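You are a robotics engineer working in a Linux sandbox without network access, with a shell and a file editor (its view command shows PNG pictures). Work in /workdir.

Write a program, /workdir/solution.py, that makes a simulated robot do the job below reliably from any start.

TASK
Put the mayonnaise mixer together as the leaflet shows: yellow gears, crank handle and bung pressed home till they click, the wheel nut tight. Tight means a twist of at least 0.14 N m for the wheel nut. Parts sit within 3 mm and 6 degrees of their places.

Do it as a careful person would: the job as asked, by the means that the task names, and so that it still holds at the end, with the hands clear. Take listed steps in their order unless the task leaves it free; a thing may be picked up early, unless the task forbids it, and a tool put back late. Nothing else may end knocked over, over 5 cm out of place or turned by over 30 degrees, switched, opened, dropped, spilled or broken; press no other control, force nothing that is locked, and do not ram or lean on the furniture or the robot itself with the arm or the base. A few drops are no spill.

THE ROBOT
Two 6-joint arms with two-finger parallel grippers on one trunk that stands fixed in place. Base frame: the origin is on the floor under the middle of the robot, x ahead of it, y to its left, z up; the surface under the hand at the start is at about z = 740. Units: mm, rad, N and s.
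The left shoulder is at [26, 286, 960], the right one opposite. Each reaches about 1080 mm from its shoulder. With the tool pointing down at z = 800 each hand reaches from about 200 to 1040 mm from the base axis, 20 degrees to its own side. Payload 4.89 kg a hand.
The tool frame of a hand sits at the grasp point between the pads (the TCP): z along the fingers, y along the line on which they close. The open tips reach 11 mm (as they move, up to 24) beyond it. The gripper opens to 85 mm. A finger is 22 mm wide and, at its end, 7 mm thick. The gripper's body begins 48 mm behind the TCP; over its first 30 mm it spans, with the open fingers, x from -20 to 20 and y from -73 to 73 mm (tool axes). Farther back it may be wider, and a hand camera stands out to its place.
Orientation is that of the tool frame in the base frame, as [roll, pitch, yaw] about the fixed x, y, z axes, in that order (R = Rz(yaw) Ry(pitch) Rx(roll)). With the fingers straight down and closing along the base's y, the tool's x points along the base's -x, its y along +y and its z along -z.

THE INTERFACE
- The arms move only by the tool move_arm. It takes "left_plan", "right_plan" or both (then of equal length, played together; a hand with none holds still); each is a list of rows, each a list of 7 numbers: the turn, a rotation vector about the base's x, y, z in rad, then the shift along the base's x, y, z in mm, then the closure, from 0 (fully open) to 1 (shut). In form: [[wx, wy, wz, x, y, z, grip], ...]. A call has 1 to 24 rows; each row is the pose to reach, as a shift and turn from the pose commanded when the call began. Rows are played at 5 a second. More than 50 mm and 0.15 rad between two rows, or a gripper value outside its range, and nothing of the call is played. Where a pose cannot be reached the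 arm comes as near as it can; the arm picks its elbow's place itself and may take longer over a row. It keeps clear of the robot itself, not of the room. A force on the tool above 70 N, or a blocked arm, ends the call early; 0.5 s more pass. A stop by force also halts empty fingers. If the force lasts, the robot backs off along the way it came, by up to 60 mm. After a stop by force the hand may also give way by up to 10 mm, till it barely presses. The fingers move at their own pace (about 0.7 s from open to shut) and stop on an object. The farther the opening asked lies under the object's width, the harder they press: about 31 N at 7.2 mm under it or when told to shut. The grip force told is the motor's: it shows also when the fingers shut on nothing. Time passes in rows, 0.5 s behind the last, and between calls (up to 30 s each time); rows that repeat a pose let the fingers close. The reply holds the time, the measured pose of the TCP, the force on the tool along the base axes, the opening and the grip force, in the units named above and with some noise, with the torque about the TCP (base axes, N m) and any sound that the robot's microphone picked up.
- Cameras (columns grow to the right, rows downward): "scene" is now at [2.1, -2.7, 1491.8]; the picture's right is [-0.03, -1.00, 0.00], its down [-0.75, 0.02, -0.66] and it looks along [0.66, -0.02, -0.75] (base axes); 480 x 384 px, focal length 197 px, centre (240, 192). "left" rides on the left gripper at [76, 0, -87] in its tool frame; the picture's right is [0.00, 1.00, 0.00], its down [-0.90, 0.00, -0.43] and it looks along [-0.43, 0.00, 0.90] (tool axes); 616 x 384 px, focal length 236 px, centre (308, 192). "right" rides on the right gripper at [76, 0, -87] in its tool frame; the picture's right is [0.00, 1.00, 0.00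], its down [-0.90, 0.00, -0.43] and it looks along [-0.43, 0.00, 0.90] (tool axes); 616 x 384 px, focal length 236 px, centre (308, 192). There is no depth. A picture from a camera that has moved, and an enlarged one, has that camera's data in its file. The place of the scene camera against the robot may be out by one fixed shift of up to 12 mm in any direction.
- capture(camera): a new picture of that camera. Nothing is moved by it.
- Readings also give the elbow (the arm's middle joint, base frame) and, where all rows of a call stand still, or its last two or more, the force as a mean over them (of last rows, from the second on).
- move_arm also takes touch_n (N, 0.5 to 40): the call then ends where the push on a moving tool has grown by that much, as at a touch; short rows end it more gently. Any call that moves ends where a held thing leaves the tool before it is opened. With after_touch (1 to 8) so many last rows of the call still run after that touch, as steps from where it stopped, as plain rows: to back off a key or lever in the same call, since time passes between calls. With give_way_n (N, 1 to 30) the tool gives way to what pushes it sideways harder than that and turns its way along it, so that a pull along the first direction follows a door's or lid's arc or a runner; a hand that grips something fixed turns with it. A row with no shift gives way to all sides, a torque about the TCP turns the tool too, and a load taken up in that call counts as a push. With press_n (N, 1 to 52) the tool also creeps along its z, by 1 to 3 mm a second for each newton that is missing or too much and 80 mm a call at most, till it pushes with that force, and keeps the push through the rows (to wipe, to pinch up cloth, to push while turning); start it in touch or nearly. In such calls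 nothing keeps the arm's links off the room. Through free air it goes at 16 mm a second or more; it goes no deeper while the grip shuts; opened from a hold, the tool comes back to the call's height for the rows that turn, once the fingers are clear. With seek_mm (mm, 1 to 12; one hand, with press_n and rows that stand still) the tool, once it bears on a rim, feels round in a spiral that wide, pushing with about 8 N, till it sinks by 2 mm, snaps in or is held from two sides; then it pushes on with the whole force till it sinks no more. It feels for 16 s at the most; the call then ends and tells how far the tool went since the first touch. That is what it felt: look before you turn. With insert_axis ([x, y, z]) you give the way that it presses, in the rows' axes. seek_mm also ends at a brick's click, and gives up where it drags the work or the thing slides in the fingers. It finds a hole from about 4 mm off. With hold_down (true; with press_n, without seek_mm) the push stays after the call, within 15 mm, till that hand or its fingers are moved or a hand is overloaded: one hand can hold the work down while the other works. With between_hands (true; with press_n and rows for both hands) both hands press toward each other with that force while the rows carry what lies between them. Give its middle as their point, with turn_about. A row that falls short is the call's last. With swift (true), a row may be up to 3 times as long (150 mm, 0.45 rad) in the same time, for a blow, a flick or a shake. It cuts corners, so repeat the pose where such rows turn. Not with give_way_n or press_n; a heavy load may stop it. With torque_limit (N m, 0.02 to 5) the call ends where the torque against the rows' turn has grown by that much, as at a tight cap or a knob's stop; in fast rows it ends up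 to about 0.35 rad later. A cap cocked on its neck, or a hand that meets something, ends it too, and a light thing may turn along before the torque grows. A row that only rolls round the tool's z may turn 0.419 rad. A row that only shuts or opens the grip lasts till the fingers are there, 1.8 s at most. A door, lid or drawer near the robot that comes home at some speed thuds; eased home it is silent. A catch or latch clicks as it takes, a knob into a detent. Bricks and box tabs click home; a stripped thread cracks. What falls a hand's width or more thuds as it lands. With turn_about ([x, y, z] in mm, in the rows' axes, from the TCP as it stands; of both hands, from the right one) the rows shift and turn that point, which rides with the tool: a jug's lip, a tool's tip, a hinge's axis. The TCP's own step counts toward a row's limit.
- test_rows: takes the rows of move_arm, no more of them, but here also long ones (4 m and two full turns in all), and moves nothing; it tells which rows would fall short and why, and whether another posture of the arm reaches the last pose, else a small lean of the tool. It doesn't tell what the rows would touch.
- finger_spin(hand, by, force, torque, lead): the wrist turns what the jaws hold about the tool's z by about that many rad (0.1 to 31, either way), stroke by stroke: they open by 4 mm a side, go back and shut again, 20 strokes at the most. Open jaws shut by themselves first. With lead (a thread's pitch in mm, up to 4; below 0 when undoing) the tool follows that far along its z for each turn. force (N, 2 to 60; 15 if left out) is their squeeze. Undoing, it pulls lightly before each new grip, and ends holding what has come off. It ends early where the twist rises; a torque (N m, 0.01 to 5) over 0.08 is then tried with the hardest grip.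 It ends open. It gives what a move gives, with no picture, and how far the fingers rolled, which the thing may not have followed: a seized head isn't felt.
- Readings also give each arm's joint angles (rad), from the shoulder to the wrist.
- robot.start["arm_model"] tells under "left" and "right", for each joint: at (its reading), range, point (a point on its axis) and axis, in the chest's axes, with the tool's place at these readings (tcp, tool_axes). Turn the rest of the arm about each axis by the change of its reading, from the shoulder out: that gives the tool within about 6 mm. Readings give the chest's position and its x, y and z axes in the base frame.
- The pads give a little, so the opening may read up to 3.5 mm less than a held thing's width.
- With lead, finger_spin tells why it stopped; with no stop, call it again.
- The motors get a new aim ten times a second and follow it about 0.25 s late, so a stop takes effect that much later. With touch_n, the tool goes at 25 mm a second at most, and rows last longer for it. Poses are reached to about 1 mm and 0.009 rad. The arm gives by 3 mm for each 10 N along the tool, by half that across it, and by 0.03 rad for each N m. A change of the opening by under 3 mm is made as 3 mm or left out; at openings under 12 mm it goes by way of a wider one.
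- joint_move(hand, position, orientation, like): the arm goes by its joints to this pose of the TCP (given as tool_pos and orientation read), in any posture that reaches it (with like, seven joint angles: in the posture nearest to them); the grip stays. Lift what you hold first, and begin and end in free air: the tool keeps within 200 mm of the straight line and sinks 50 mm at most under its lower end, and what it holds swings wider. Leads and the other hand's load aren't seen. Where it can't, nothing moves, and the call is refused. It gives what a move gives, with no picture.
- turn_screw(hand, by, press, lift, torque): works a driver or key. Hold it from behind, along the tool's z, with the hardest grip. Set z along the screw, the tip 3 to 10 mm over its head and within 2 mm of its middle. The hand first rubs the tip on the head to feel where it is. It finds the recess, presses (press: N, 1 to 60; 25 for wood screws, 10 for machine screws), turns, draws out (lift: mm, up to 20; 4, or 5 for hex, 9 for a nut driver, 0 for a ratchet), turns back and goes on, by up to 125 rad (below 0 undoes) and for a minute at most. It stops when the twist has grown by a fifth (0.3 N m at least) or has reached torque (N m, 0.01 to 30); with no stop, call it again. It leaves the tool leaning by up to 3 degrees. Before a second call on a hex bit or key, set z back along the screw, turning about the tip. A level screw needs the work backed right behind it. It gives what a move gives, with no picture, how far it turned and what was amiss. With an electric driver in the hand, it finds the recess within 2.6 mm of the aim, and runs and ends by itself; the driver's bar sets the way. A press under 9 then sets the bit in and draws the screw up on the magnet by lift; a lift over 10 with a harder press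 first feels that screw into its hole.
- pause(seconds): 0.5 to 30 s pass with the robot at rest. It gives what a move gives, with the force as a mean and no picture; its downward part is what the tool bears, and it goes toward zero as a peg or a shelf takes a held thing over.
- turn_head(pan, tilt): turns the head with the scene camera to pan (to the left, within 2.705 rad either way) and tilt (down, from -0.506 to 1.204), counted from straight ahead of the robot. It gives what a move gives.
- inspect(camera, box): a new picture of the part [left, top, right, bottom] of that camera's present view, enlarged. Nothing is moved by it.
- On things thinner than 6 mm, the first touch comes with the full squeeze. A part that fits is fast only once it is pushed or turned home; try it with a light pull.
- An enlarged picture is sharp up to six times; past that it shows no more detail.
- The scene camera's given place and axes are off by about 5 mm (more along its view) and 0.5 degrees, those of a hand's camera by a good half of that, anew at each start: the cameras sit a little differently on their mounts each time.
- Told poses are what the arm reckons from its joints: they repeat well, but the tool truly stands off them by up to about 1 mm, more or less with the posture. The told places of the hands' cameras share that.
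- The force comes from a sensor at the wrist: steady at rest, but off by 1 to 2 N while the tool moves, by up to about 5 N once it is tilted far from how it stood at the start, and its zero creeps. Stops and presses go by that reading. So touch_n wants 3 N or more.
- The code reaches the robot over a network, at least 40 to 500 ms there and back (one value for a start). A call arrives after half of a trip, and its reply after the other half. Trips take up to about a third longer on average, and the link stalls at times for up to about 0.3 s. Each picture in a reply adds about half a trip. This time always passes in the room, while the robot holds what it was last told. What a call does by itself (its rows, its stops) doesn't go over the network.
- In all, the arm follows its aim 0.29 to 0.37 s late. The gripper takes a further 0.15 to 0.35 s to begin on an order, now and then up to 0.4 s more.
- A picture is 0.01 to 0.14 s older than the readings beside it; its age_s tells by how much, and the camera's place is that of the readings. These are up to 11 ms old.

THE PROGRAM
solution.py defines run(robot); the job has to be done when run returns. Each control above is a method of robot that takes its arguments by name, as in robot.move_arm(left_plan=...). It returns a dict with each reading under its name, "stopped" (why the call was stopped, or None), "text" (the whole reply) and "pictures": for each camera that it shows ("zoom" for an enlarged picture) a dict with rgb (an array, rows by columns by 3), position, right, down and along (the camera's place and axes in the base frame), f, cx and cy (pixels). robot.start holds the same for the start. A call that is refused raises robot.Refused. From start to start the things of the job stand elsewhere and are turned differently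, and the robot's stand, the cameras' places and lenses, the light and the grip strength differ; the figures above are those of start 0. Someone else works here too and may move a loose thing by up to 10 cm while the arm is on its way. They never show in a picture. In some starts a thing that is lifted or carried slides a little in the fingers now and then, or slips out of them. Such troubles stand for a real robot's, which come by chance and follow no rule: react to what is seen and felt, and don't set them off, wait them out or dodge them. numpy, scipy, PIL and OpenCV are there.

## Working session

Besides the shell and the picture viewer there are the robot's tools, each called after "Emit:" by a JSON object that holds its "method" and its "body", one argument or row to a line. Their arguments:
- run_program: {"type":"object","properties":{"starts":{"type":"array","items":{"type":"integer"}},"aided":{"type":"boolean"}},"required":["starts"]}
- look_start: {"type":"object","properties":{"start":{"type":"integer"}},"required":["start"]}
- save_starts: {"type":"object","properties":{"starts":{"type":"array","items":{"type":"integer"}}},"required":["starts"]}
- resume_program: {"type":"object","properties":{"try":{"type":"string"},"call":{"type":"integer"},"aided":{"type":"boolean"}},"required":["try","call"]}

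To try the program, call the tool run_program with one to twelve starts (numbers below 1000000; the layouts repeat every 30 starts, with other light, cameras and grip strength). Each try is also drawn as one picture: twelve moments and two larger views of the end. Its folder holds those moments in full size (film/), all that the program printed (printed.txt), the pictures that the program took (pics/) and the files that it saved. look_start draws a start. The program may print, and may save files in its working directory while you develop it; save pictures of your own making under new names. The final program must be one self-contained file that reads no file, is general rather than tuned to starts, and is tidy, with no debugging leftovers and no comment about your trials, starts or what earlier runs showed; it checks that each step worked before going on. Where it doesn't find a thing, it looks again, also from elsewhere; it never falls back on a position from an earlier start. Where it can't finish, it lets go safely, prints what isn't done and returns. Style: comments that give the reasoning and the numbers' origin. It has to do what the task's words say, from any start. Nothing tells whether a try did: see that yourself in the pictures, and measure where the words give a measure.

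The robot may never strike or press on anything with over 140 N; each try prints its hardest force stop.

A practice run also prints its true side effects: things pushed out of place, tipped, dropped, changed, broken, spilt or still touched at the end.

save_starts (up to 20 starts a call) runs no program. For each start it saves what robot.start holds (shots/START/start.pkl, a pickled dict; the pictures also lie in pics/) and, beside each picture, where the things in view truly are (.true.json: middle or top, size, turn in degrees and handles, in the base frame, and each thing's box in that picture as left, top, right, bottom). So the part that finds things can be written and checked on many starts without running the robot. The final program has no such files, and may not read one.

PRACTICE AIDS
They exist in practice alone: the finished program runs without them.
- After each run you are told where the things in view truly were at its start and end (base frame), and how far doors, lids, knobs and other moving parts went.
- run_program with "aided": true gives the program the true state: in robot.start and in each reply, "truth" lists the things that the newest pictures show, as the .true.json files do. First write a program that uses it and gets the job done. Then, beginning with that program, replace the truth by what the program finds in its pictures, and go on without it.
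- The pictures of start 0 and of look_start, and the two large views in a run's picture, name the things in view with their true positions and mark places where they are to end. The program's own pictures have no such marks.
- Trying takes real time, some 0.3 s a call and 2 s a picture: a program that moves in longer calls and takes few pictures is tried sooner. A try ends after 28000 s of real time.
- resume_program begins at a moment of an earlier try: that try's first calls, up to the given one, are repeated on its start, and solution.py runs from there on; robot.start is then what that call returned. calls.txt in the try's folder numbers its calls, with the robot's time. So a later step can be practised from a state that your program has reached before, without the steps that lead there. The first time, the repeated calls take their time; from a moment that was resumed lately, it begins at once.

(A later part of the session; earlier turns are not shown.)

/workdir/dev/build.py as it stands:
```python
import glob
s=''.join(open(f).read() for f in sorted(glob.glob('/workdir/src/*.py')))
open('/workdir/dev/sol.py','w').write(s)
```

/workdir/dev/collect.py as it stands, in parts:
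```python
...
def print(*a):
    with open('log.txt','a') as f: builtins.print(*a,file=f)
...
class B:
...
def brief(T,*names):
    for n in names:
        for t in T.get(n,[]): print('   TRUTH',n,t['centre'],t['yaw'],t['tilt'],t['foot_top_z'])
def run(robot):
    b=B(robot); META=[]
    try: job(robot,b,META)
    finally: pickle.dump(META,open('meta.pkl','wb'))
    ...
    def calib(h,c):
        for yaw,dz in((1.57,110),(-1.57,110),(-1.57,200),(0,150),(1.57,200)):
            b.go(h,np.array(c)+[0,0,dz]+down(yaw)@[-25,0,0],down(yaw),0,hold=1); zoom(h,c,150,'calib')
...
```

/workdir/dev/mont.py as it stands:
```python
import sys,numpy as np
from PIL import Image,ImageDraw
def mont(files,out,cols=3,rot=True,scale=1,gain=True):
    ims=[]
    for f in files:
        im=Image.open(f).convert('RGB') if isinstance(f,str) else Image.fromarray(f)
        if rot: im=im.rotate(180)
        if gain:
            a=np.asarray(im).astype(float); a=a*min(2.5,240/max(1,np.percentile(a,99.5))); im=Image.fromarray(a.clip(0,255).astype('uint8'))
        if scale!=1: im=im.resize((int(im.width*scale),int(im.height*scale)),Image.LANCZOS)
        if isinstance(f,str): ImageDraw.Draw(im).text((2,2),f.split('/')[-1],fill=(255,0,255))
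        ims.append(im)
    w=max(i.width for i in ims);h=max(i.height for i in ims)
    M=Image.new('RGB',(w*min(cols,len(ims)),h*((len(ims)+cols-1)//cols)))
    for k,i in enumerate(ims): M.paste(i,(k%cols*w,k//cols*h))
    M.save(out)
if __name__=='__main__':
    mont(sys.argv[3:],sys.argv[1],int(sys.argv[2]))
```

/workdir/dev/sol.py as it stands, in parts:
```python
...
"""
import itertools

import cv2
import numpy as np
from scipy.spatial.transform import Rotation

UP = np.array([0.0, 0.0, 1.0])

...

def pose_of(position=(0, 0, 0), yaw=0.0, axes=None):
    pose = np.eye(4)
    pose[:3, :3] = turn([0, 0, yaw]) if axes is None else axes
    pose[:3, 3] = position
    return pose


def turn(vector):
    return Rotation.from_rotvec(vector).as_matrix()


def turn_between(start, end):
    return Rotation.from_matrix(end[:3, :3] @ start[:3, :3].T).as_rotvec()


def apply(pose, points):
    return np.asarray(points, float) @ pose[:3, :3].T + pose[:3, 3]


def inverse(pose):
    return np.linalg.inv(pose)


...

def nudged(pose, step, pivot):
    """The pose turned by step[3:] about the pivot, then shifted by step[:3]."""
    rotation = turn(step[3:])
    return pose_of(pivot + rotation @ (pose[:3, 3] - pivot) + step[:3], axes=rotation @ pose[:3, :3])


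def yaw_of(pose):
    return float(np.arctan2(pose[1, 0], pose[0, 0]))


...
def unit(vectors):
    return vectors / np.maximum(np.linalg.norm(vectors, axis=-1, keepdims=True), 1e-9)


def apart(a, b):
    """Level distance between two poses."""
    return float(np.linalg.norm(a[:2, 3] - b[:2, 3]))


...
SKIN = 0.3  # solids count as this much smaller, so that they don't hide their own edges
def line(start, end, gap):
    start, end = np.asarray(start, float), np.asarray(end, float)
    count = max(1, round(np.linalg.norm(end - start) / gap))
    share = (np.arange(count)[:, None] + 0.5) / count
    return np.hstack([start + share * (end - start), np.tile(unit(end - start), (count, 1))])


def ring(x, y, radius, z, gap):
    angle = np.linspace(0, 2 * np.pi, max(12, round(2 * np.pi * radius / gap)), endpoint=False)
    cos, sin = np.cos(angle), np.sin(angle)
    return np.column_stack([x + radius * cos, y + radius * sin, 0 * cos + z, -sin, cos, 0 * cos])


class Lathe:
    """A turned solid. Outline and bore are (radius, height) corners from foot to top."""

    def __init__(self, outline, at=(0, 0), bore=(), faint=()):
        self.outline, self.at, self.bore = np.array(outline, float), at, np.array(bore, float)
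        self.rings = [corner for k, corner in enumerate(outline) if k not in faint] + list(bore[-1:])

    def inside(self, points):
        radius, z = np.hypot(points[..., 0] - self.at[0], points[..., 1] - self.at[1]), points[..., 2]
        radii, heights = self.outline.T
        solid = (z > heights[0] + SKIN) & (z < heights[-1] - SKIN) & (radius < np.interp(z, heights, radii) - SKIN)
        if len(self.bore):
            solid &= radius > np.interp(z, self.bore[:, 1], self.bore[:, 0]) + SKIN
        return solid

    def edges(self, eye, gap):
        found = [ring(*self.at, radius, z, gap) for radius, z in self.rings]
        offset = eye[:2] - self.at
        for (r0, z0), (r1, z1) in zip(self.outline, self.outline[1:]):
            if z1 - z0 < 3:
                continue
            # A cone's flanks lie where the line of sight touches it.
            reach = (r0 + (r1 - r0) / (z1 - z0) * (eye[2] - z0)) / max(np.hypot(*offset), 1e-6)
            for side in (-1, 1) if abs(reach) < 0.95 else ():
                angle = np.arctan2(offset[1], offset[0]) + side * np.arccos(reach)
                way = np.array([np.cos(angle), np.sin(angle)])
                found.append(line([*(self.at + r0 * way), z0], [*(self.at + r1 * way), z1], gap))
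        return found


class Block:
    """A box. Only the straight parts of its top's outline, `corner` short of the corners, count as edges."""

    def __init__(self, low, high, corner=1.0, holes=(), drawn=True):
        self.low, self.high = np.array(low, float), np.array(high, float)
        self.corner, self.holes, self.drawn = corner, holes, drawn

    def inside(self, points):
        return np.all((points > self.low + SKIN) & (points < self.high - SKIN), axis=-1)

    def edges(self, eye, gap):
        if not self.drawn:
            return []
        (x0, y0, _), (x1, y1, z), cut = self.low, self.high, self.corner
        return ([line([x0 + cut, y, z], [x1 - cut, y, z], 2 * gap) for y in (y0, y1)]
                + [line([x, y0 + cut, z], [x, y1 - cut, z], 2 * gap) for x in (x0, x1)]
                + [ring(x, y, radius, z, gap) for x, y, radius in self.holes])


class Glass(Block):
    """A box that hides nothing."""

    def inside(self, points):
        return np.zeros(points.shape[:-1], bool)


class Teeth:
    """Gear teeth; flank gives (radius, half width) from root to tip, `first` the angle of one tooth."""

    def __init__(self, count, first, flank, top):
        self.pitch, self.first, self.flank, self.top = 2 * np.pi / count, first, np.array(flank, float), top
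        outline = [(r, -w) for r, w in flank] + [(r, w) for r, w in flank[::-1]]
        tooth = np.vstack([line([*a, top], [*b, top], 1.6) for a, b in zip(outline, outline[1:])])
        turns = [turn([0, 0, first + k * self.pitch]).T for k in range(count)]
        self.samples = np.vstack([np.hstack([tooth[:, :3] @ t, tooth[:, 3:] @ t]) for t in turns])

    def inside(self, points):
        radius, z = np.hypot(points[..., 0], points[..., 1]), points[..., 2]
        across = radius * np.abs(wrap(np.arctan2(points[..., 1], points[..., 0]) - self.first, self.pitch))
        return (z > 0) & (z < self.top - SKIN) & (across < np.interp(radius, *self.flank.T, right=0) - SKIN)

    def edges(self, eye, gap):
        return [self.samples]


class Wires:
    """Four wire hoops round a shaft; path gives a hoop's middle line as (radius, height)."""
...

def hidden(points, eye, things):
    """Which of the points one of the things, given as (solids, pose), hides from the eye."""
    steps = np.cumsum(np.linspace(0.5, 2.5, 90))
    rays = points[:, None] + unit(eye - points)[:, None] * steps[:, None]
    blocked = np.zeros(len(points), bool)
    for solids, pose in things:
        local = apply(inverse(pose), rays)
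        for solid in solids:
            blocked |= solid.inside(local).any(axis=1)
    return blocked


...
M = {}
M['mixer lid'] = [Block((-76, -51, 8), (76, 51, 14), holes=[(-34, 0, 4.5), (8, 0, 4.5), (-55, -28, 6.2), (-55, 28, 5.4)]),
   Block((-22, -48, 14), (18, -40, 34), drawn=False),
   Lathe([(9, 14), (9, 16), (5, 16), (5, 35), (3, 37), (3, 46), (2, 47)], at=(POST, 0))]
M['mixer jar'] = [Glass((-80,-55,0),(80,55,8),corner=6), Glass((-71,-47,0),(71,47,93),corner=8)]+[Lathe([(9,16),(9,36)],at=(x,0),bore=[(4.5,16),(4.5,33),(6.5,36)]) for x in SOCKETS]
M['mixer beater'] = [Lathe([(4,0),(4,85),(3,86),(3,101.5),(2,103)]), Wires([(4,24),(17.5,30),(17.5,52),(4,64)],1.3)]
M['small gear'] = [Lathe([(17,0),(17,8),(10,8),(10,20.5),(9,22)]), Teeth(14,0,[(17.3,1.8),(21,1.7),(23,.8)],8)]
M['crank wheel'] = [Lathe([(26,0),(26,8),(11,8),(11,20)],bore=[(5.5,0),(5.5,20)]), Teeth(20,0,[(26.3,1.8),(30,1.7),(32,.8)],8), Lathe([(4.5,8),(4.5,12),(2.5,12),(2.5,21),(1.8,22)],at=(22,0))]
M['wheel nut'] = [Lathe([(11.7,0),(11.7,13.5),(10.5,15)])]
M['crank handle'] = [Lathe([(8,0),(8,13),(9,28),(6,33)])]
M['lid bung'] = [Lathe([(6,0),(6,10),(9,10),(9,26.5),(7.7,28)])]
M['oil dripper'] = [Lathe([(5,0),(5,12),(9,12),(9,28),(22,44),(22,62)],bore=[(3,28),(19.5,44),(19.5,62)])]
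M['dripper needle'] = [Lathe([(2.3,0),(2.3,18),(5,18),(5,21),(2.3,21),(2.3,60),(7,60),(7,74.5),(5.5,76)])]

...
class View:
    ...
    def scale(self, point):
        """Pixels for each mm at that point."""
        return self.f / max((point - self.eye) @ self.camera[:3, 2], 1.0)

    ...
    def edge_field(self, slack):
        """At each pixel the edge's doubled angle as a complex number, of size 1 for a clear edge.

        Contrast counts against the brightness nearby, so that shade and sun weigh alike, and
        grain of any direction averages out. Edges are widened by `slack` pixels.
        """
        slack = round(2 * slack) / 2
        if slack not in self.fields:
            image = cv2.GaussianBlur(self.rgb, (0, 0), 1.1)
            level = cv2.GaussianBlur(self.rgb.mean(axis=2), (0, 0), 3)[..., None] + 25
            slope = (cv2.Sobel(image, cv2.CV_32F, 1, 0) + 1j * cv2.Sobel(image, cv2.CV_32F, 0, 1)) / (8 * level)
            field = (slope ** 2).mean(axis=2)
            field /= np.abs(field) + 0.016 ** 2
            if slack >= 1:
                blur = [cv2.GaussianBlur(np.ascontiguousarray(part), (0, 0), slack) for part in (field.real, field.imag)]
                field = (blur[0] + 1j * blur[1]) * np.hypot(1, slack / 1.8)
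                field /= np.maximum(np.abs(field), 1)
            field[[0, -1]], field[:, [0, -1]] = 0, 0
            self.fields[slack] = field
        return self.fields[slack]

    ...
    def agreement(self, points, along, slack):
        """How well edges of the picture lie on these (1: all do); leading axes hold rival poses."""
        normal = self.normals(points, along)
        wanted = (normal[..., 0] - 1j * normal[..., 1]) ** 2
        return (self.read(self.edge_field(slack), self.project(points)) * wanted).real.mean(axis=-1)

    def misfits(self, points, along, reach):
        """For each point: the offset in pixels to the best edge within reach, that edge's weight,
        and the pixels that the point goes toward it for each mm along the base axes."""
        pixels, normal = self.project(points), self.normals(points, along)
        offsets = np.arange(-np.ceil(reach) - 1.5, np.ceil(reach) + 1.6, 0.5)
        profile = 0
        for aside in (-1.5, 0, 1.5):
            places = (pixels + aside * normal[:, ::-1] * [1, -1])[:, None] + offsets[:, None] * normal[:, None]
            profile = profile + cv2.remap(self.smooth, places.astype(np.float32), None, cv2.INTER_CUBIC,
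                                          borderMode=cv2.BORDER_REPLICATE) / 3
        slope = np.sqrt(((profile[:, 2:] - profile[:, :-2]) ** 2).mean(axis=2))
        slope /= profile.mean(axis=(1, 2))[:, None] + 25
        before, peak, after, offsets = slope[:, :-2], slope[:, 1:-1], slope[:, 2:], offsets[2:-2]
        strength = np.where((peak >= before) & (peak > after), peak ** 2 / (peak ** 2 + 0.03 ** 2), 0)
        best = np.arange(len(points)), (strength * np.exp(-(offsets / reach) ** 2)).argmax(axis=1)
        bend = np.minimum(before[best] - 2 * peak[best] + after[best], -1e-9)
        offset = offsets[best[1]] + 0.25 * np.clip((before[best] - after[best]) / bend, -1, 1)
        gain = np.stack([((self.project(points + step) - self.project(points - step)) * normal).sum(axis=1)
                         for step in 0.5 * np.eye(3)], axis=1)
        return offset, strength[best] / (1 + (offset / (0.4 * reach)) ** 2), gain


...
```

View /workdir/tmp/m.png

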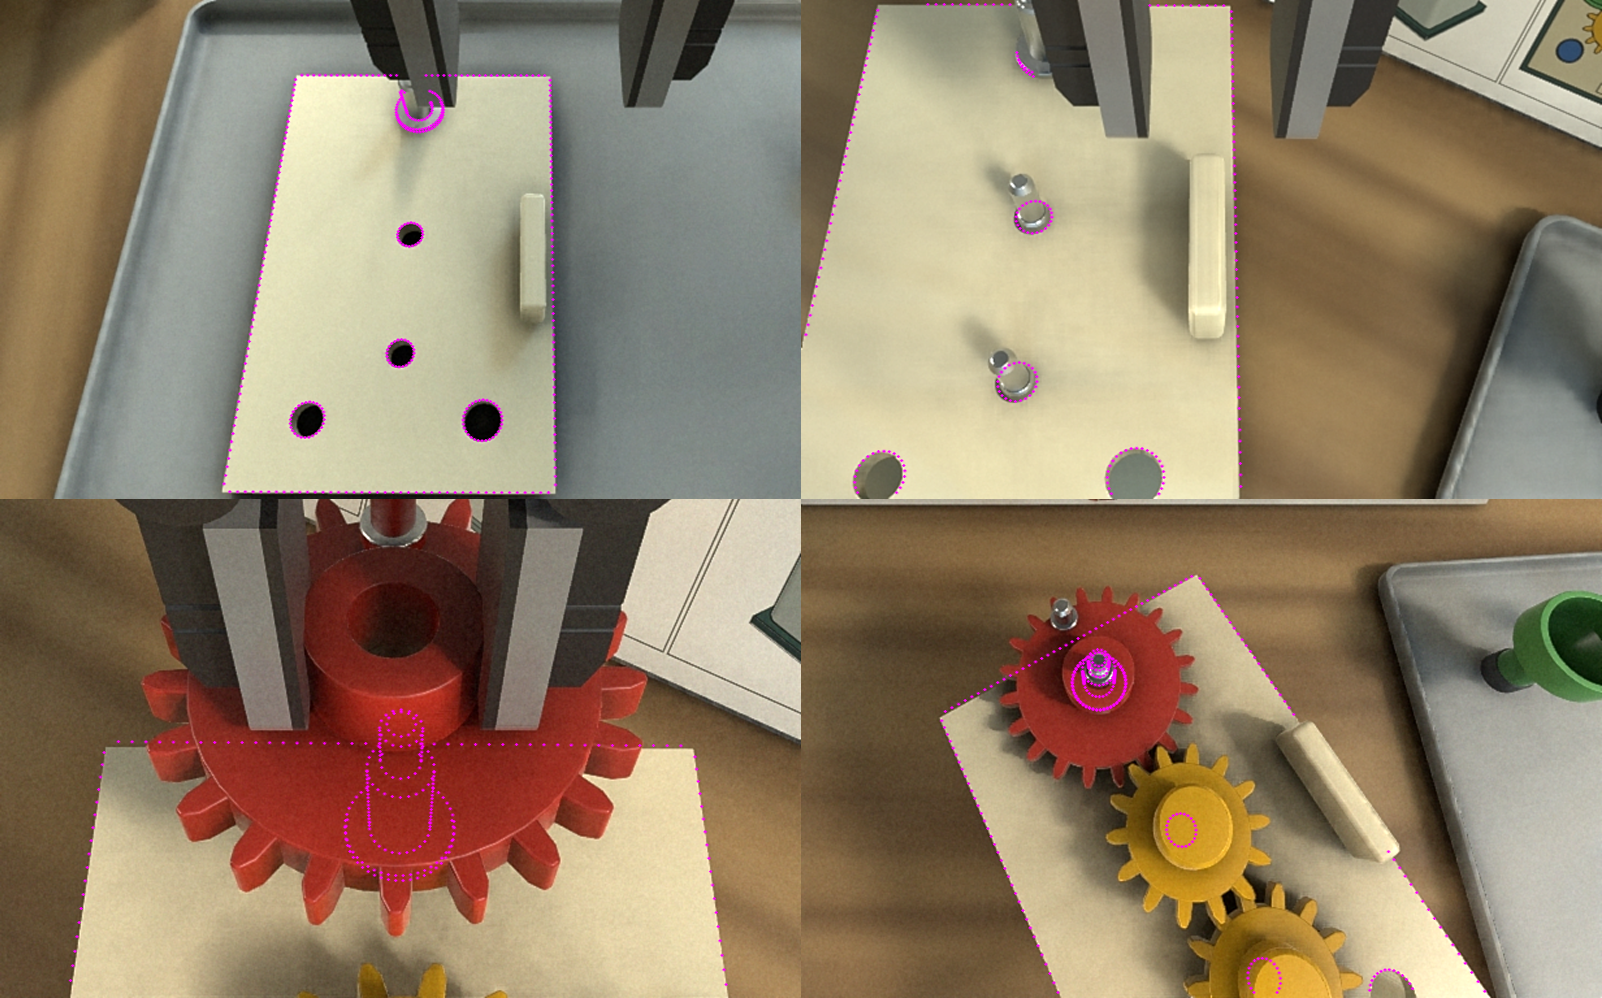

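```bash
cd /workdir && cp dev/sol.py dev/old_sol.py && python - <<'E'
s=open('src/a_head.py').read()
s=s.replace('''import itertools

import cv2
import numpy as np
from scipy''','''import itertools
from dataclasses import dataclass

import cv2
import numpy as np
from scipy.optimize import least_squares
from scipy''')
a=s.index('def nudged'); b=s.index('def yaw_of')
s=s[:a]+'''def moves_in(frame, steps):
    """Steps (three shifts, three turns) along and about the frame's axes, as moves in the base frame."""
    steps = np.asarray(steps, float)
    moves = np.tile(np.eye(4), steps.shape[:-1] + (1, 1))
    moves[..., :3, :3], moves[..., :3, 3] = turn(steps[..., 3:]), steps[..., :3]
    return frame @ moves @ inverse(frame)


'''+s[b:]
s=s.replace('''    return np.asarray(points, float) @ pose[:3, :3].T + pose[:3, 3]
''','''    return np.asarray(points, float) @ pose[:3, :3].T + pose[:3, 3]
''')
open('src/a_head.py','w').write(s)

s=open('src/b_solids.py').read()
s=s.replace('''class Lathe:
    """A turned solid. Outline and bore are (radius, height) corners from foot to top."""

    def __init__(self, outline, at=(0, 0), bore=(), faint=()):
        self.outline, self.at, self.bore = np.array(outline, float), at, np.array(bore, float)
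        self.rings = [corner for k, corner in enumerate(outline) if k not in faint] + list(bore[-1:])
''','''class Lathe:
    """A turned solid. Outline and bore are (radius, height) corners from foot to top."""

    def __init__(self, outline, at=(0, 0), bore=()):
        self.outline, self.at, self.bore = np.array(outline, float), at, np.array(bore, float)
        self.rings = [*outline, *bore[-1:]]
''')
a=s.index('class Block'); b=s.index('class Glass')
s=s[:a]+'''class Block:
    """A box. Its edges are those of its top: the sides, up to the rounded corners, and the holes."""

    def __init__(self, low, high, corner=1.0, holes=()):
        self.low, self.high = np.array(low, float), np.array(high, float)
        self.corner, self.holes = corner, holes

    def inside(self, points):
        return np.all((points > self.low + SKIN) & (points < self.high - SKIN), axis=-1)

    def distance(self, points):
        return np.linalg.norm(points - np.clip(points, self.low, self.high), axis=-1)

    def edges(self, eye, gap):
        (x0, y0, _), (x1, y1, z), cut = self.low, self.high, self.corner
        return ([line([x0 + cut, y, z], [x1 - cut, y, z], 2 * gap) for y in (y0, y1)]
                + [line([x, y0 + cut, z], [x, y1 - cut, z], 2 * gap) for x in (x0, x1)]
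                + [ring(x, y, radius, z, gap) for x, y, radius in self.holes])


'''+s[b:]
s=s.replace('''    """Gear teeth; flank gives (radius, half width) from root to tip, `first` the angle of one tooth."""

    def __init__(self, count, first, flank, top):
        self.pitch, self.first, self.flank, self.top = 2 * np.pi / count, first, np.array(flank, float), top''','''    """Gear teeth, one of them along x; flank gives (radius, half width) from root to tip."""

    def __init__(self, count, flank, top):
        self.pitch, self.flank, self.top = 2 * np.pi / count, np.array(flank, float), top''')
s=s.replace('first + k * self.pitch','k * self.pitch').replace(' - self.first, self.pitch',', self.pitch')
a=s.index('def hidden')
s=s[:a]+'''def hidden(points, eye, bodies):
    """Which of the points one of the bodies, each given as (solids, pose), hides from the eye."""
    steps = np.cumsum(np.linspace(0.5, 2.5, 90))  # to 135 mm; finest where a thing hides its own edges
    ways, blocked = unit(eye - points), np.zeros(len(points), bool)
    for solids, pose in bodies:
        starts, local_ways = apply(inverse(pose), points[~blocked]), ways[~blocked] @ pose[:3, :3]
        rays = (starts[:, None] + local_ways[:, None] * steps[:, None]).astype(np.float32)
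        blocked[~blocked] = np.any([solid.inside(rays).any(axis=1) for solid in solids], axis=0)
    return blocked
'''
open('src/b_solids.py','w').write(s)
E
cat > src/c_parts.py <<'E'


# ------------------------------------------------------------------ the kit
# The sizes are measured in close-up pictures, to about 0.2 mm; the places are the leaflet's.

TABLE = 740.0
TRAY = TABLE + 4
SOCKETS = (-34.0, 8.0)  # along the jar; the lid has its shaft holes over them
POST, PIN = 59.0, 22.6  # the wheel's post on the lid, the handle's pin on the wheel
BUNG_HOLE, DRIPPER_HOLE = (-55.0, -28.0), (-55.0, 28.0)
GEAR_PITCH, WHEEL_PITCH = 2 * np.pi / 14, 2 * np.pi / 20


@dataclass(eq=False)
class Kind:
    """One sort of part."""
    name: str
    solids: list
    paint: dict             # colour: points of the part that show it
    grip: tuple = ()        # where the fingertips go
    width: float = 0.0      # between the pads there
    skew: float = np.pi     # how far the pads may stand askew of the part's x axis
    period: float = 0.0     # the turn that brings it back onto itself; 0 if it is round
    likeness: float = 0.0   # the turn after which it looks nearly the same
    holder: tuple = ()      # what it stands in, in the tray
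    floor: float = TRAY     # the height of its foot there
    entry: float = 0.0      # how far above its seat it first meets its mate
    clicks: bool = False


def spots(xs, ys, zs):
    return np.array(list(itertools.product(xs, ys, zs)), float)


JAR = Kind("jar",
           [Glass((-80, -55, 0), (80, 55, 7), corner=6), Glass((-72, -47.3, 0), (72, 47.3, 93), corner=10)]
           + [Lathe([(8.9, 16), (8.9, 36)], at=(x, 0), bore=[(4.5, 33), (6.6, 36)]) for x in SOCKETS],
           {"cool": spots((-55, -13, 30, 55), (-25, 25), [12]), "dark": spots(SOCKETS, (-5, 5), [30])},
           period=2 * np.pi, likeness=np.pi, floor=TABLE)
BEATER = Kind("beater",
              [Lathe([(3.9, 0), (3.9, 85.6), (2.9, 86.4), (2.9, 100.8), (1.9, 103)]),
               Wires([(4, 24), (16.8, 29), (16.8, 53.6), (4, 64)], 0.95)],
              {"dark": spots((-5, 5), (-5, 5), [9])},
              grip=(0, 0, 68), width=8, period=np.pi / 2, likeness=np.pi / 2,
              holder=[Lathe([(8.5, 0), (8.5, 17.5)])], entry=20)
LID = Kind("lid",
           [Block((-76, -51, 8), (76, 51, 14),
                  holes=[(x, 0, 4.5) for x in SOCKETS] + [(*BUNG_HOLE, 6.1), (*DRIPPER_HOLE, 5.2)]),
            Block((-22, -49.3, 14), (18, -40.3, 34), corner=2),
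            Lathe([(9, 14), (9, 16), (4.8, 16), (4.8, 35.3), (3, 37.5), (3, 45.7), (2.2, 47)], at=(POST, 0))],
           {"pale": spots((-68, -15, 30, 68), (-42, -15, 15, 42), [14])},
           grip=(-2, -44.8, 16.5), width=8, skew=0, period=2 * np.pi, likeness=np.pi, entry=25)
GEAR = Kind("yellow gear",
            [Lathe([(17.3, 0), (17.3, 7.8), (10, 7.8), (10, 20.4), (9, 22)]),
             Teeth(14, [(17.4, 1.9), (21, 1.7), (23, 0.7)], 7.8)],
            {"yellow": spots((-10, 0, 10), (-10, 0, 10), [8])},
            grip=(0, 0, 10), width=20, period=GEAR_PITCH, likeness=GEAR_PITCH, entry=16, clicks=True)
WHEEL = Kind("crank wheel",
             [Lathe([(26.3, 0), (26.3, 7.8), (10.9, 7.8), (10.9, 20)], bore=[(5.4, 0), (5.4, 20)]),
              Teeth(20, [(26.4, 1.85), (30, 1.65), (32, 0.7)], 7.8),
              Lathe([(4.3, 8), (4.3, 11.4), (2.75, 11.4), (2.75, 21), (2, 22)], at=(PIN, 0))],
             {"red": spots((-15, 0, 15), (-15, 15), [8])},
             grip=(0, 0, 10), width=22, skew=0.4, period=2 * np.pi, likeness=WHEEL_PITCH, entry=31)
NUT = Kind("wheel nut",
           [Lathe([(11.6, 0), (11.6, 13.6), (10.7, 15)])],
           {"grey": spots((-6, 0, 6), (-6, 0, 6), [15])},
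           grip=(0, 0, 6), width=23, entry=2.5)
HANDLE = Kind("crank handle",
              [Lathe([(7.9, 0), (7.8, 12.3), (8.75, 27.8), (6, 33)])],
              {"dark": spots((-3, 3), (-3, 3), (6, 18, 30))},
              grip=(0, 0, 16), width=17.5, entry=10, clicks=True)
BUNG = Kind("bung",
            [Lathe([(5.8, 0), (5.8, 10), (9, 10), (9, 26.6), (8, 28)])],
            {"blue": spots((-4, 4), (-4, 4), (20, 27))},
            grip=(0, 0, 15), width=18, holder=[Lathe([(11, 0), (11, 10)])], entry=10, clicks=True)
DRIPPER = Kind("dripper",
               [Lathe([(4.8, 0), (4.8, 12), (9, 12), (9, 28), (22, 44.4), (22, 62)],
                      bore=[(3, 28), (19, 44), (19, 62)])],
               {"green": spots((-12, 0, 12), (-12, 0, 12), [56])},
               grip=(0, 0, 45), width=44, holder=[Lathe([(10, 0), (10, 12)])], entry=12)
NEEDLE = Kind("needle",
              [Lathe([(2.1, 0), (2.1, 19.3), (5.1, 19.3), (5.1, 22.4), (2.1, 22.4), (2.1, 61.2), (7, 61.2),
                      (7, 74.4), (6, 76)])],
              {"dark": spots((-2, 2), (-2, 2), [3]), "grey": spots((-3, 3), (-3, 3), [72])},
              grip=(0, 0, 60), width=14, holder=[Lathe([(7.1, -2), (7.1, 19.3)])], floor=TRAY + 2, entry=20)


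def fingertip(opening):
    """How far the tips reach beyond the TCP: they swing on an arc, from 24 mm when shut to 11 when open."""
    return 24 - 76 + np.sqrt(76 ** 2 - (opening / 2) ** 2)


def gripper(opening):
    """The gripper in the tool frame: on either side a finger, its link and half of the body."""
    tip, half = fingertip(opening), opening / 2
    solids = []
    for x, near, far, top, end in ((11.3, 0, 7.5, tip - 38, tip), (9, 7, 16, tip - 38, tip - 3),
                                   (20, 0, 75, -120, tip - 36)):
        solids += [Block((-x, half + near, top), (x, half + far, end)),
                   Block((-x, -half - far, top), (x, -half - near, end))]
    return solids
E
cat > src/d_vision.py <<'E'


# ------------------------------------------------------------------ pictures

class View:
    """A picture, with the camera that took it and the bodies that stood in its way."""

    def __init__(self, picture, mount, covers=()):
        self.rgb = np.asarray(picture["rgb"], np.float32)
        self.f, self.centre = picture["f"], np.array([picture["cx"], picture["cy"]]) - 0.5
        axes = np.column_stack([picture[key] for key in ("right", "down", "along")])
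        self.told = pose_of(picture["position"], axes=Rotation.from_matrix(axes).as_matrix())
        self.camera = self.told @ mount
        self.covers = list(covers)
        self.smooth = cv2.GaussianBlur(self.rgb, (0, 0), 0.8)
        self.fields, self.colours = {}, {}

    @property
    def eye(self):
        return self.camera[:3, 3]

    def project(self, points):
        local = (points - self.eye) @ self.camera[:3, :3]
        return self.centre + self.f * local[..., :2] / np.maximum(local[..., 2:], 1.0)

    def shows(self, pixels, margin=3):
        return np.all((pixels > margin) & (pixels < np.array(self.rgb.shape[1::-1]) - 1 - margin), axis=-1)

    def scale(self, point):
        """Pixels for each mm at that point."""
        return self.f / max((point - self.eye) @ self.camera[:3, 2], 1.0)

    def read(self, image, pixels):
        column = np.clip(np.rint(pixels[..., 0]).astype(int), 0, image.shape[1] - 1)
        row = np.clip(np.rint(pixels[..., 1]).astype(int), 0, image.shape[0] - 1)
        return image[row, column]

    def coloured(self, colour, points):
        """The share of the points (last axis but one) that show this colour.

        Ratios of the channels don't change with the light's strength; the bounds lie midway
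        between the parts and the wood or the grey trays, with room for a colour cast of 0.1.
        """
        if not self.colours:
            red, green, blue = np.moveaxis(np.log(self.smooth + 4), 2, 0)
            red, blue = red - green, blue - green
            light = self.smooth.mean(axis=2)
            light /= cv2.blur(light, (101, 101)) + 1
            grey = (np.abs(red) < 0.16) & (np.abs(blue) < 0.35)
            self.colours = {"yellow": (blue < -0.7) & (red > 0) & (red < 0.55), "red": red > 0.6,
                            "blue": blue - red > 0.28, "green": (red < -0.27) & (blue < -0.25),
                            "cool": red < 0.08, "grey": grey, "pale": grey & (light > 0.85),
                            "dark": (light < 0.75) & (np.abs(red) < 0.25) & (np.abs(blue) < 0.3)}
        pixels = self.project(points)
        return (self.read(self.colours[colour], pixels) & self.shows(pixels)).mean(axis=-1)

    def edge_field(self, slack):
        """At each pixel the edge's doubled angle as a complex number, of size 1 for a clear edge.

        Contrast counts against the brightness nearby, so that shade and sun weigh alike, and
        grain of any direction averages out. Edges are widened by `slack` pixels.
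        """
        slack = round(2 * slack) / 2 if slack >= 0.75 else 0
        if 0 not in self.fields:
            image = cv2.GaussianBlur(self.rgb, (0, 0), 1.1)
            level = cv2.GaussianBlur(self.rgb.mean(axis=2), (0, 0), 3)[..., None] + 25
            slope = (cv2.Sobel(image, cv2.CV_32F, 1, 0) + 1j * cv2.Sobel(image, cv2.CV_32F, 0, 1)) / (8 * level)
            field = (slope ** 2).mean(axis=2)
            self.fields[0] = field / (np.abs(field) + 0.016 ** 2)  # 1.6 % a pixel is twice the grain
        if slack not in self.fields:
            real, imaginary = (cv2.GaussianBlur(np.ascontiguousarray(part), (0, 0), slack)
                               for part in (self.fields[0].real, self.fields[0].imag))
            field = (real + 1j * imaginary) * np.hypot(1, slack / 1.8)
            self.fields[slack] = field / np.maximum(np.abs(field), 1)
        return self.fields[slack]

    def edges_of(self, bodies, others=(), gap=1.2):
        """Those edges of the bodies that this picture should show: points and directions, in the base frame."""
        points, along = edges_from(self.eye, bodies, gap)
        keep = self.shows(self.project(points))
        keep[keep] = ~hidden(points[keep], self.eye, [*bodies, *others, *self.covers])
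        return points[keep], along[keep]

    def normals(self, points, along):
        way = unit(self.project(points + 0.1 * along) - self.project(points))
        return way[..., ::-1] * [1, -1]

    def agreement(self, points, along, slack):
        """How well edges of the picture lie on these (1: all do); leading axes hold rival poses."""
        normal, pixels = self.normals(points, along), self.project(points)
        wanted = (normal[..., 0] - 1j * normal[..., 1]) ** 2
        return ((self.read(self.edge_field(slack), pixels) * wanted).real * self.shows(pixels, 1)).mean(axis=-1)

    def misfits(self, points, along, reach):
        """For each point: the offset in pixels to the best edge within reach, that edge's weight,
        and the pixels that the point goes toward it for each mm along the base axes."""
        pixels, normal = self.project(points), self.normals(points, along)
        offsets = np.arange(-np.ceil(reach) - 1.5, np.ceil(reach) + 1.6, 0.5)
        profile = 0
        for aside in (-1.5, 0, 1.5):
            places = (pixels + aside * normal[:, ::-1] * [1, -1])[:, None] + offsets[:, None] * normal[:, None]
            profile = profile + cv2.remap(self.smooth, places.astype(np.float32), None, cv2.INTER_CUBIC,
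                                          borderMode=cv2.BORDER_REPLICATE) / 3
        slope = np.sqrt(((profile[:, 2:] - profile[:, :-2]) ** 2).mean(axis=2))
        slope /= profile.mean(axis=(1, 2))[:, None] + 25
        before, peak, after, offsets = slope[:, :-2], slope[:, 1:-1], slope[:, 2:], offsets[2:-2]
        strength = np.where((peak >= before) & (peak > after), peak ** 2 / (peak ** 2 + 0.03 ** 2), 0)
        best = np.arange(len(points)), (strength * np.exp(-(offsets / reach) ** 2)).argmax(axis=1)
        bend = np.minimum(before[best] - 2 * peak[best] + after[best], -1e-9)
        offset = offsets[best[1]] + 0.25 * np.clip((before[best] - after[best]) / bend, -1, 1)
        gain = np.stack([((self.project(points + step) - self.project(points - step)) * normal).sum(axis=1)
                         for step in 0.5 * np.eye(3)], axis=1)
        return offset, strength[best] / (1 + (offset / (0.4 * reach)) ** 2), gain


def edges_from(eye, bodies, gap):
    points, along = [], []
    for solids, pose in bodies:
        local = np.vstack([edge for solid in solids for edge in solid.edges(apply(inverse(pose), eye), gap)])
        points.append(apply(pose, local[:, :3]))
        along.append(local[:, 3:] @ pose[:3, :3].T)
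    return np.vstack(points), np.vstack(along)


def carried(moves, points, along):
    """Edges after a move, or after each of many."""
    turns = np.swapaxes(moves[..., :3, :3], -1, -2)
    return points @ turns + moves[..., None, :3, 3], along @ turns


def moved(move, bodies):
    return [(solids, move @ pose) for solids, pose in bodies]


def thinned(points, along, count):
    keep = np.unique(np.linspace(0, len(points) - 1, count).astype(int))
    return points[keep], along[keep]


# ------------------------------------------------------------------ finding things

FEWEST_EDGES = 25  # with fewer edge points in sight a thing counts as not seen


def scan(view, points, along, frame, leeway):
    """The best step on ever finer grids, along those axes where the edges may be off by over 1 mm."""
    points, along = thinned(points, along, 300)
    squares = (apply(inverse(frame), points) ** 2).mean(axis=0)
    lever = np.concatenate([np.ones(3), np.sqrt(squares.sum() - squares)])
    step, span = np.zeros(6), leeway * lever
    while (span > 1).any():
        wide = span > 1
        pitch = max(0.6, (np.prod(2 * span[wide]) / 2500) ** (1 / wide.sum()))
        counts = (span / pitch).astype(int) * wide
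        trials = step + np.array(list(itertools.product(*(range(-n, n + 1) for n in counts)))) * pitch / lever
        scores = view.agreement(*carried(moves_in(frame, trials), points, along),
                                0.55 * pitch * view.scale(points.mean(axis=0)))
        step = trials[np.argmax(scores - 0.01 * ((trials / leeway) ** 2).sum(axis=1))]
        span = np.minimum(span, pitch if counts.any() else 0)
    return step


def locate(views, bodies, frame, leeway, others=()):
    """The move that lays the bodies on their edges in the views, and how well they agree in the last view.

    The leeway tells how far they may be off, along and about the frame's axes (two standard deviations).
    """
    leeway = np.maximum(leeway, 1e-5)
    points, along = views[-1].edges_of(bodies, others)
    if len(points) < FEWEST_EDGES:
        return np.eye(4), 0.0
    step = scan(views[-1], points, along, frame, leeway)
    move = moves_in(frame, step)
    sights = [(view, *carried(inverse(move), *view.edges_of(moved(move, bodies), others))) for view in views]
    if len(sights[-1][1]) < FEWEST_EDGES:
        return np.eye(4), 0.0
    for reach in (1.3, 1.0, 0.7, 0.7, 0.7):
        stiffness, pull = np.diag(4 / leeway ** 2), -4 * step / leeway ** 2
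        for view, points, along in (sight for sight in sights if len(sight[1])):
            points, along = carried(move, points, along)
            scale = view.scale(points.mean(axis=0))
            offset, weight, gain = view.misfits(points, along, max(2.0, reach * scale))
            # An edge is good to 0.2 mm and 0.4 pixels, and ten neighbouring points err alike.
            weight = weight / (10 * ((0.2 * scale) ** 2 + 0.4 ** 2))
            pivot = (move @ frame)[:3, 3]
            levers = np.hstack([gain @ frame[:3, :3], np.cross(points - pivot, gain) @ frame[:3, :3]])
            stiffness += levers.T @ (levers * weight[:, None])
            pull += levers.T @ (weight * offset)
        step = step + np.linalg.solve(stiffness, pull)
        move = moves_in(frame, step)
    view, points, along = sights[-1]
    points, along = carried(move, points, along)
    return move, float(view.agreement(points, along, 0.25 * view.scale(points.mean(axis=0))))


def paintwork(view, kind, poses):
    """How far the picture has the kind's colours where it would have them at each of these poses."""
    return np.mean([view.coloured(colour, carried(poses, points, points)[0])
                    for colour, points in kind.paint.items()], axis=0)


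def standing(view, kind, guess, reach, others=()):
    """The pose of a thing that stands upright within reach of the guess, and how well its edges agree."""
    if kind.holder:
        others = [*others, (kind.holder, guess)]
    pose, score = guess, 0.0
    for spin in (min(kind.likeness / 2, 0.25) if kind.likeness > 2 else kind.likeness / 2, kind.likeness / 20):
        move, score = locate([view], [(kind.solids, pose)], pose, (reach, reach, 0, 0, 0, spin), others)
        pose, reach = move @ pose, 1.0
        if score and kind.period > kind.likeness:
            rivals = [pose @ pose_of(yaw=yaw) for yaw in np.arange(0, kind.period - 0.01, kind.likeness)]
            pose = max(rivals, key=lambda rival: view.agreement(*view.edges_of([(kind.solids, rival)], others), 1)
                       + 0.2 * paintwork(view, kind, rival))
    return pose, score


def search(view, kind, centre, span, taken=(), most=4):
    """Where things of this kind may stand within span of the centre: (merit, pose), the likeliest first."""
    round_core = [solid for solid in kind.solids if isinstance(solid, Lathe) and solid.at == (0, 0)]
    solids = round_core + list(kind.holder) if round_core else kind.solids
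    pitch = 2.0 if round_core else 4.0
    yaws = [0.0] if round_core else np.arange(0, 2 * np.pi, 0.09)
    tile = 64  # over this width the outline that the eye sees hardly changes
    inner = spots(*[np.arange(0, tile, pitch) - tile / 2] * 2, [0])
    steps = np.arange(-np.ceil(span / tile - 0.5), np.ceil(span / tile - 0.5) + 1) * tile
    found = []
    for middle in spots(centre[0] + steps, centre[1] + steps, [kind.floor]):
        edges = None
        for yaw in yaws:
            poses = np.tile(pose_of(yaw=yaw), (len(inner), 1, 1))
            poses[:, :3, 3] = middle + inner
            paint = paintwork(view, kind, poses)
            for place, radius in taken:
                paint *= np.linalg.norm(poses[:, :2, 3] - place, axis=1) > radius
            poses, paint = poses[paint > 0.65], paint[paint > 0.65]
            if not len(poses):
                continue
            if edges is None:
                eye = view.eye - middle
                points, along = edges_from(eye, [(solids, np.eye(4))], 2.0)
                seen = ~hidden(points, eye, [(solids, np.eye(4))])
                edges = thinned(points[seen], along[seen], 120)
            merit = view.agreement(*carried(poses, *edges), 0.55 * pitch * view.scale(middle)) + 0.3 * paint
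            found.append((merit.max(), poses[merit.argmax()]))
    best = []
    for _, pose in sorted(found, key=lambda item: -item[0]):
        if len(best) < most and all(apart(pose, other) > 15 for other in best):
            best.append(pose)
    fits = [standing(view, kind, pose, pitch + 1) for pose in best]
    return sorted(((score + 0.3 * paintwork(view, kind, pose), pose) for pose, score in fits), key=lambda item: -item[0])


def true_mount(views, bodies, frame, others=()):
    """How the camera truly sits against its told place, from views of something that stood still.

    A wrong mount puts the thing elsewhere in each view; the right one makes them all agree.
    Gives the mount, the move of the bodies and the misfit that is left, in mm.
    """
    marks = []
    for view in views:
        move, _ = locate([view], bodies, frame, (10, 10, 0, 0, 0, 0.05), others)
        move = locate([view], moved(move, bodies), move @ frame, (1, 1, 6, 0.01, 0.01, 0.005), others)[0] @ move
        points, along = view.edges_of(moved(move, bodies), others)
        if len(points) < FEWEST_EDGES:
            return np.eye(4), np.eye(4), np.inf
        offset, weight, _ = view.misfits(points, along, 3)
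        normal = view.normals(points, along)
        marks.append((view, apply(inverse(move), points), view.project(points) + normal * offset[:, None],
                      normal * np.sqrt(weight)[:, None] / view.scale(frame[:3, 3])))

    def unpack(values):  # in units of the errors that the task states: 3 mm and 0.3 degrees
        return (moves_in(np.eye(4), values[:6] * [3, 3, 3, 0.005, 0.005, 0.005]),
                moves_in(frame, [values[6], values[7], 0, 0, 0, values[8] / 60]))

    def residuals(values):
        mount, move = unpack(values)
        for view, *_ in marks:
            view.camera = view.told @ mount
        return np.concatenate([((view.project(apply(move, points)) - pixels) * normal).sum(axis=1)
                               for view, points, pixels, normal in marks] + [0.6 * values[:6]])

    values = least_squares(residuals, np.zeros(9)).x
    values = least_squares(residuals, values, loss="soft_l1", f_scale=0.3).x
    return *unpack(values), float(np.sqrt(np.mean(residuals(values) ** 2)))
E
cat > dev/vt.py <<'E'
import sys,os; sys.path.insert(0,'/workdir/dev')
exec(open('/workdir/dev/build.py').read())
from sol import *
import sol, data, pickle, glob, time
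from mont import mont
np.set_printoptions(precision=2,suppress=True,linewidth=160)
K={'mixer jar':JAR,'mixer beater':BEATER,'mixer lid':LID,'small gear':GEAR,'crank wheel':WHEEL,'wheel nut':NUT,'crank handle':HANDLE,'lid bung':BUNG,'oil dripper':DRIPPER,'dripper needle':NEEDLE}
def tool(m): return pose_of(m['pose'][0],axes=m['pose'][1])
def view(m,mount=np.eye(4)): return View(data.pic(m),mount,[(gripper(m['width']),tool(m))])
def tpose(t): return pose_of([*t['centre'][:2],t['foot_top_z'][0]],np.radians(t['yaw']))
def truths(m,name): return [t for t in m['truth'] if t['name']==name]
def nearest(m,name): return min(truths(m,name),key=lambda t:np.linalg.norm(np.array(t['centre'][:2])-m['pose'][0][:2]))
def overlay(v,bodies,others=(),z=2,crop=None):
    a=v.rgb*min(3,235/np.percentile(v.rgb,99))
    im=cv2.resize(a.clip(0,255).astype('uint8'),None,fx=z,fy=z,interpolation=cv2.INTER_CUBIC)
    P,T=v.edges_of(bodies,others); allp=(v.project(P)+.5)*z-.5
    for p in allp: cv2.circle(im,(int(p[0]*16),int(p[1]*16)),14,(255,0,255),-1,cv2.LINE_AA,4)
    if crop and len(allp):
        c=(np.min(allp,0)+np.max(allp,0))/2; x=int(np.clip(c[0]-crop[0]/2,0,im.shape[1]-crop[0])); y=int(np.clip(c[1]-crop[1]/2,0,im.shape[0]-crop[1]))
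        im=im[y:y+crop[1],x:x+crop[0]]
    return np.ascontiguousarray(im)
E
cat > tmp/a.py <<'E'
import sys;sys.path.insert(0,'dev')
from vt import *
C={}
for d in data.RUNS:
    Mx=data.run(d)
    for h in('left','right'):
        ms=[m for m in Mx if m['tag']=='calib' and m['hand']==h]
        t=truths(ms[0],'mixer lid')[0]; p0=tpose(t); vs=[view(m) for m in ms]
        oth=[(BEATER.solids,tpose(b)) for b in truths(ms[0],'mixer beater')]
        t0=time.time(); mount,mv,rms=true_mount(vs,[(LID.solids,p0)],p0,oth); t1=time.time()-t0; p=mv@p0
        for v in vs: v.camera=v.told@mount
        e=[(locate([v],[(LID.solids,p)],p,(2,2,0,0,0,.02),oth)[0]@p-p)[:2,3] for v in vs]
        print(d[-7:],h[0],mount[:3,3],turn_between(np.eye(4),mount)*1000,(p-p0)[:2,3],round(rms,2),np.abs(e).max().round(2),round(t1,1))
        C[d,h]=mount
pickle.dump(C,open('tmp/calib.pkl','wb'))
E
python tmp/a.py
```

```text
_start1 l [ 2.3   0.8  -0.37] [ 4.66 -0.72 -1.6 ] [ 0.23 -0.03] 0.2 0.31 2.3
_start1 r [-0.01 -2.15  0.41] [-4.46 -5.08  0.07] [-0.24 -0.24] 0.22 0.15 2.0
_start2 l [0.96 0.01 0.13] [0.8  1.95 0.36] [-0.3   0.31] 0.2 0.14 1.9
_start2 r [-1.91 -1.85  5.34] [-8.7  -4.91 -1.51] [ 0.88 -0.41] 0.51 0.57 1.8
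_start3 l [ 2.86  2.16 -0.21] [-1.01 -1.71 -1.31] [-0.76 -0.53] 0.2 0.1 2.0
_start3 r [ 2.68 -1.52  4.76] [-0.48  1.35 -4.03] [ 0.2  -0.65] 0.3 0.1 1.8
_start4 l [-2.54  1.41 -2.29] [ -0.09   4.21 -14.34] [-0.51  0.1 ] 0.21 0.17 1.9
_start4 r [ 4.64  0.89 -3.77] [5.24 5.56 0.35] [-0.5   0.15] 0.21 0.24 1.7
_start5 l [ 0.64  2.76 -0.07] [0.47 1.93 0.06] [0.85 1.36] 0.2 0.17 1.9
_start5 r [0.68 3.53 6.2 ] [ 4.88 -0.01  0.23] [-0.02  1.05] 0.43 0.63 1.8
_start6 l [ 2.39 -1.12  3.08] [ 3.21 -2.92  0.74] [-0.43 -0.35] 0.18 0.13 1.7
_start6 r [ 0.01  1.65 -2.28] [-1.    7.22 -0.14] [0.92 0.57] 0.21 0.23 1.8
_start7 l [ 0.07 -0.21 -3.56] [-1.02 -0.37  0.01] [ 0.52 -1.09] 0.2 0.11 1.7
_start7 r [ 0.57  0.22 -3.89] [0.56 4.76 0.02] [0.27 0.19] 0.26 0.13 1.6
_start8 l [-1.18 -0.3  -4.8 ] [ 1.13  0.01 -0.21] [-0.35  0.12] 0.22 0.18 1.8
_start8 r [ 0.31 -2.91 -4.34] [-6.58  1.07 -5.76] [ 0.16 -0.25] 0.24 0.34 1.8
_start9 l [-0.76  0.83 -2.02] [ 0.34 -1.33  0.16] [ 0.47 -0.34] 0.19 0.18 1.8
_start9 r [-3.23 -1.74 -3.05] [-1.1  -2.16 -0.19] [0.18 0.09] 0.21 0.17 1.8
start10 l [ 0.49  0.53 -0.93] [ 1.82 -0.21 -8.36] [ 0.67 -0.26] 0.18 0.1 1.5
start10 r [-0.36 -0.53 -0.12] [-3.63 -1.26  1.09] [0.89 0.26] 0.2 0.18 1.8
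start11 l [-2.17  3.22 -3.72] [-1.24  3.95 -0.17] [-0.23 -0.67] 0.32 0.34 1.7
start11 r [-4.08 -1.42 -2.22] [-1.98  0.49 -5.96] [-0.03 -0.08] 0.21 0.18 1.8
start12 l [-3.77 -1.65  1.89] [ -5.22  41.34 -74.86] [-0.6   0.08] 0.28 0.17 1.7
start12 r [-0.04  0.13  0.62] [  6.57 -24.44  39.81] [-0.1  -0.69] 0.26 0.21 1.6
start13 l [ 4.14 -4.33 -0.67] [ 1.01 -0.27  0.77] [-0.83  0.14] 0.19 0.15 1.8
start13 r [-0.58  2.1  -5.04] [-6.12  1.38  0.82] [-1.11  0.7 ] 0.31 0.35 1.8
start14 l [ 2.11  0.58 -0.73] [-3.26  4.92 -0.84] [-0.12  0.44] 0.19 0.21 1.7
start14 r [-2.19  3.63  5.69] [-1.67  0.01 -2.26] [-0.06 -0.58] 0.21 0.13 1.8
start30 l [-3.67 -1.43  6.14] [ 0.24 -1.61  0.32] [0.22 0.7 ] 0.36 0.27 1.8
start30 r [ 1.19 -0.97  0.36] [-4.3   1.13 -0.6 ] [ 0.15 -0.07] 0.19 0.05 1.6
start31 l [-0.54 -2.26 -2.83] [-2.74  4.32 -6.45] [ 0.2  -0.57] 0.19 0.13 1.8
start31 r [-0.16 -1.01  1.4 ] [-0.31 -0.85  3.77] [ 0.79 -0.34] 0.2 0.15 1.9
start32 l [ 2.78 -0.76 -0.9 ] [ 2.64 -1.84  1.08] [-1.16 -0.1 ] 0.21 0.07 1.8
start32 r [-2.47 -0.61  1.01] [ 2.6  -0.22 -5.42] [-0.75  1.02] 0.21 0.13 1.9
start33 l [ 1.09  4.51 -2.95] [  0.54 -17.09  36.09] [0.63 0.69] 0.5 1.52 1.8
start33 r [ 1.25  2.37 -4.29] [ 7.24 -4.19 -0.26] [-0.83  0.07] 0.29 0.3 1.8
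```

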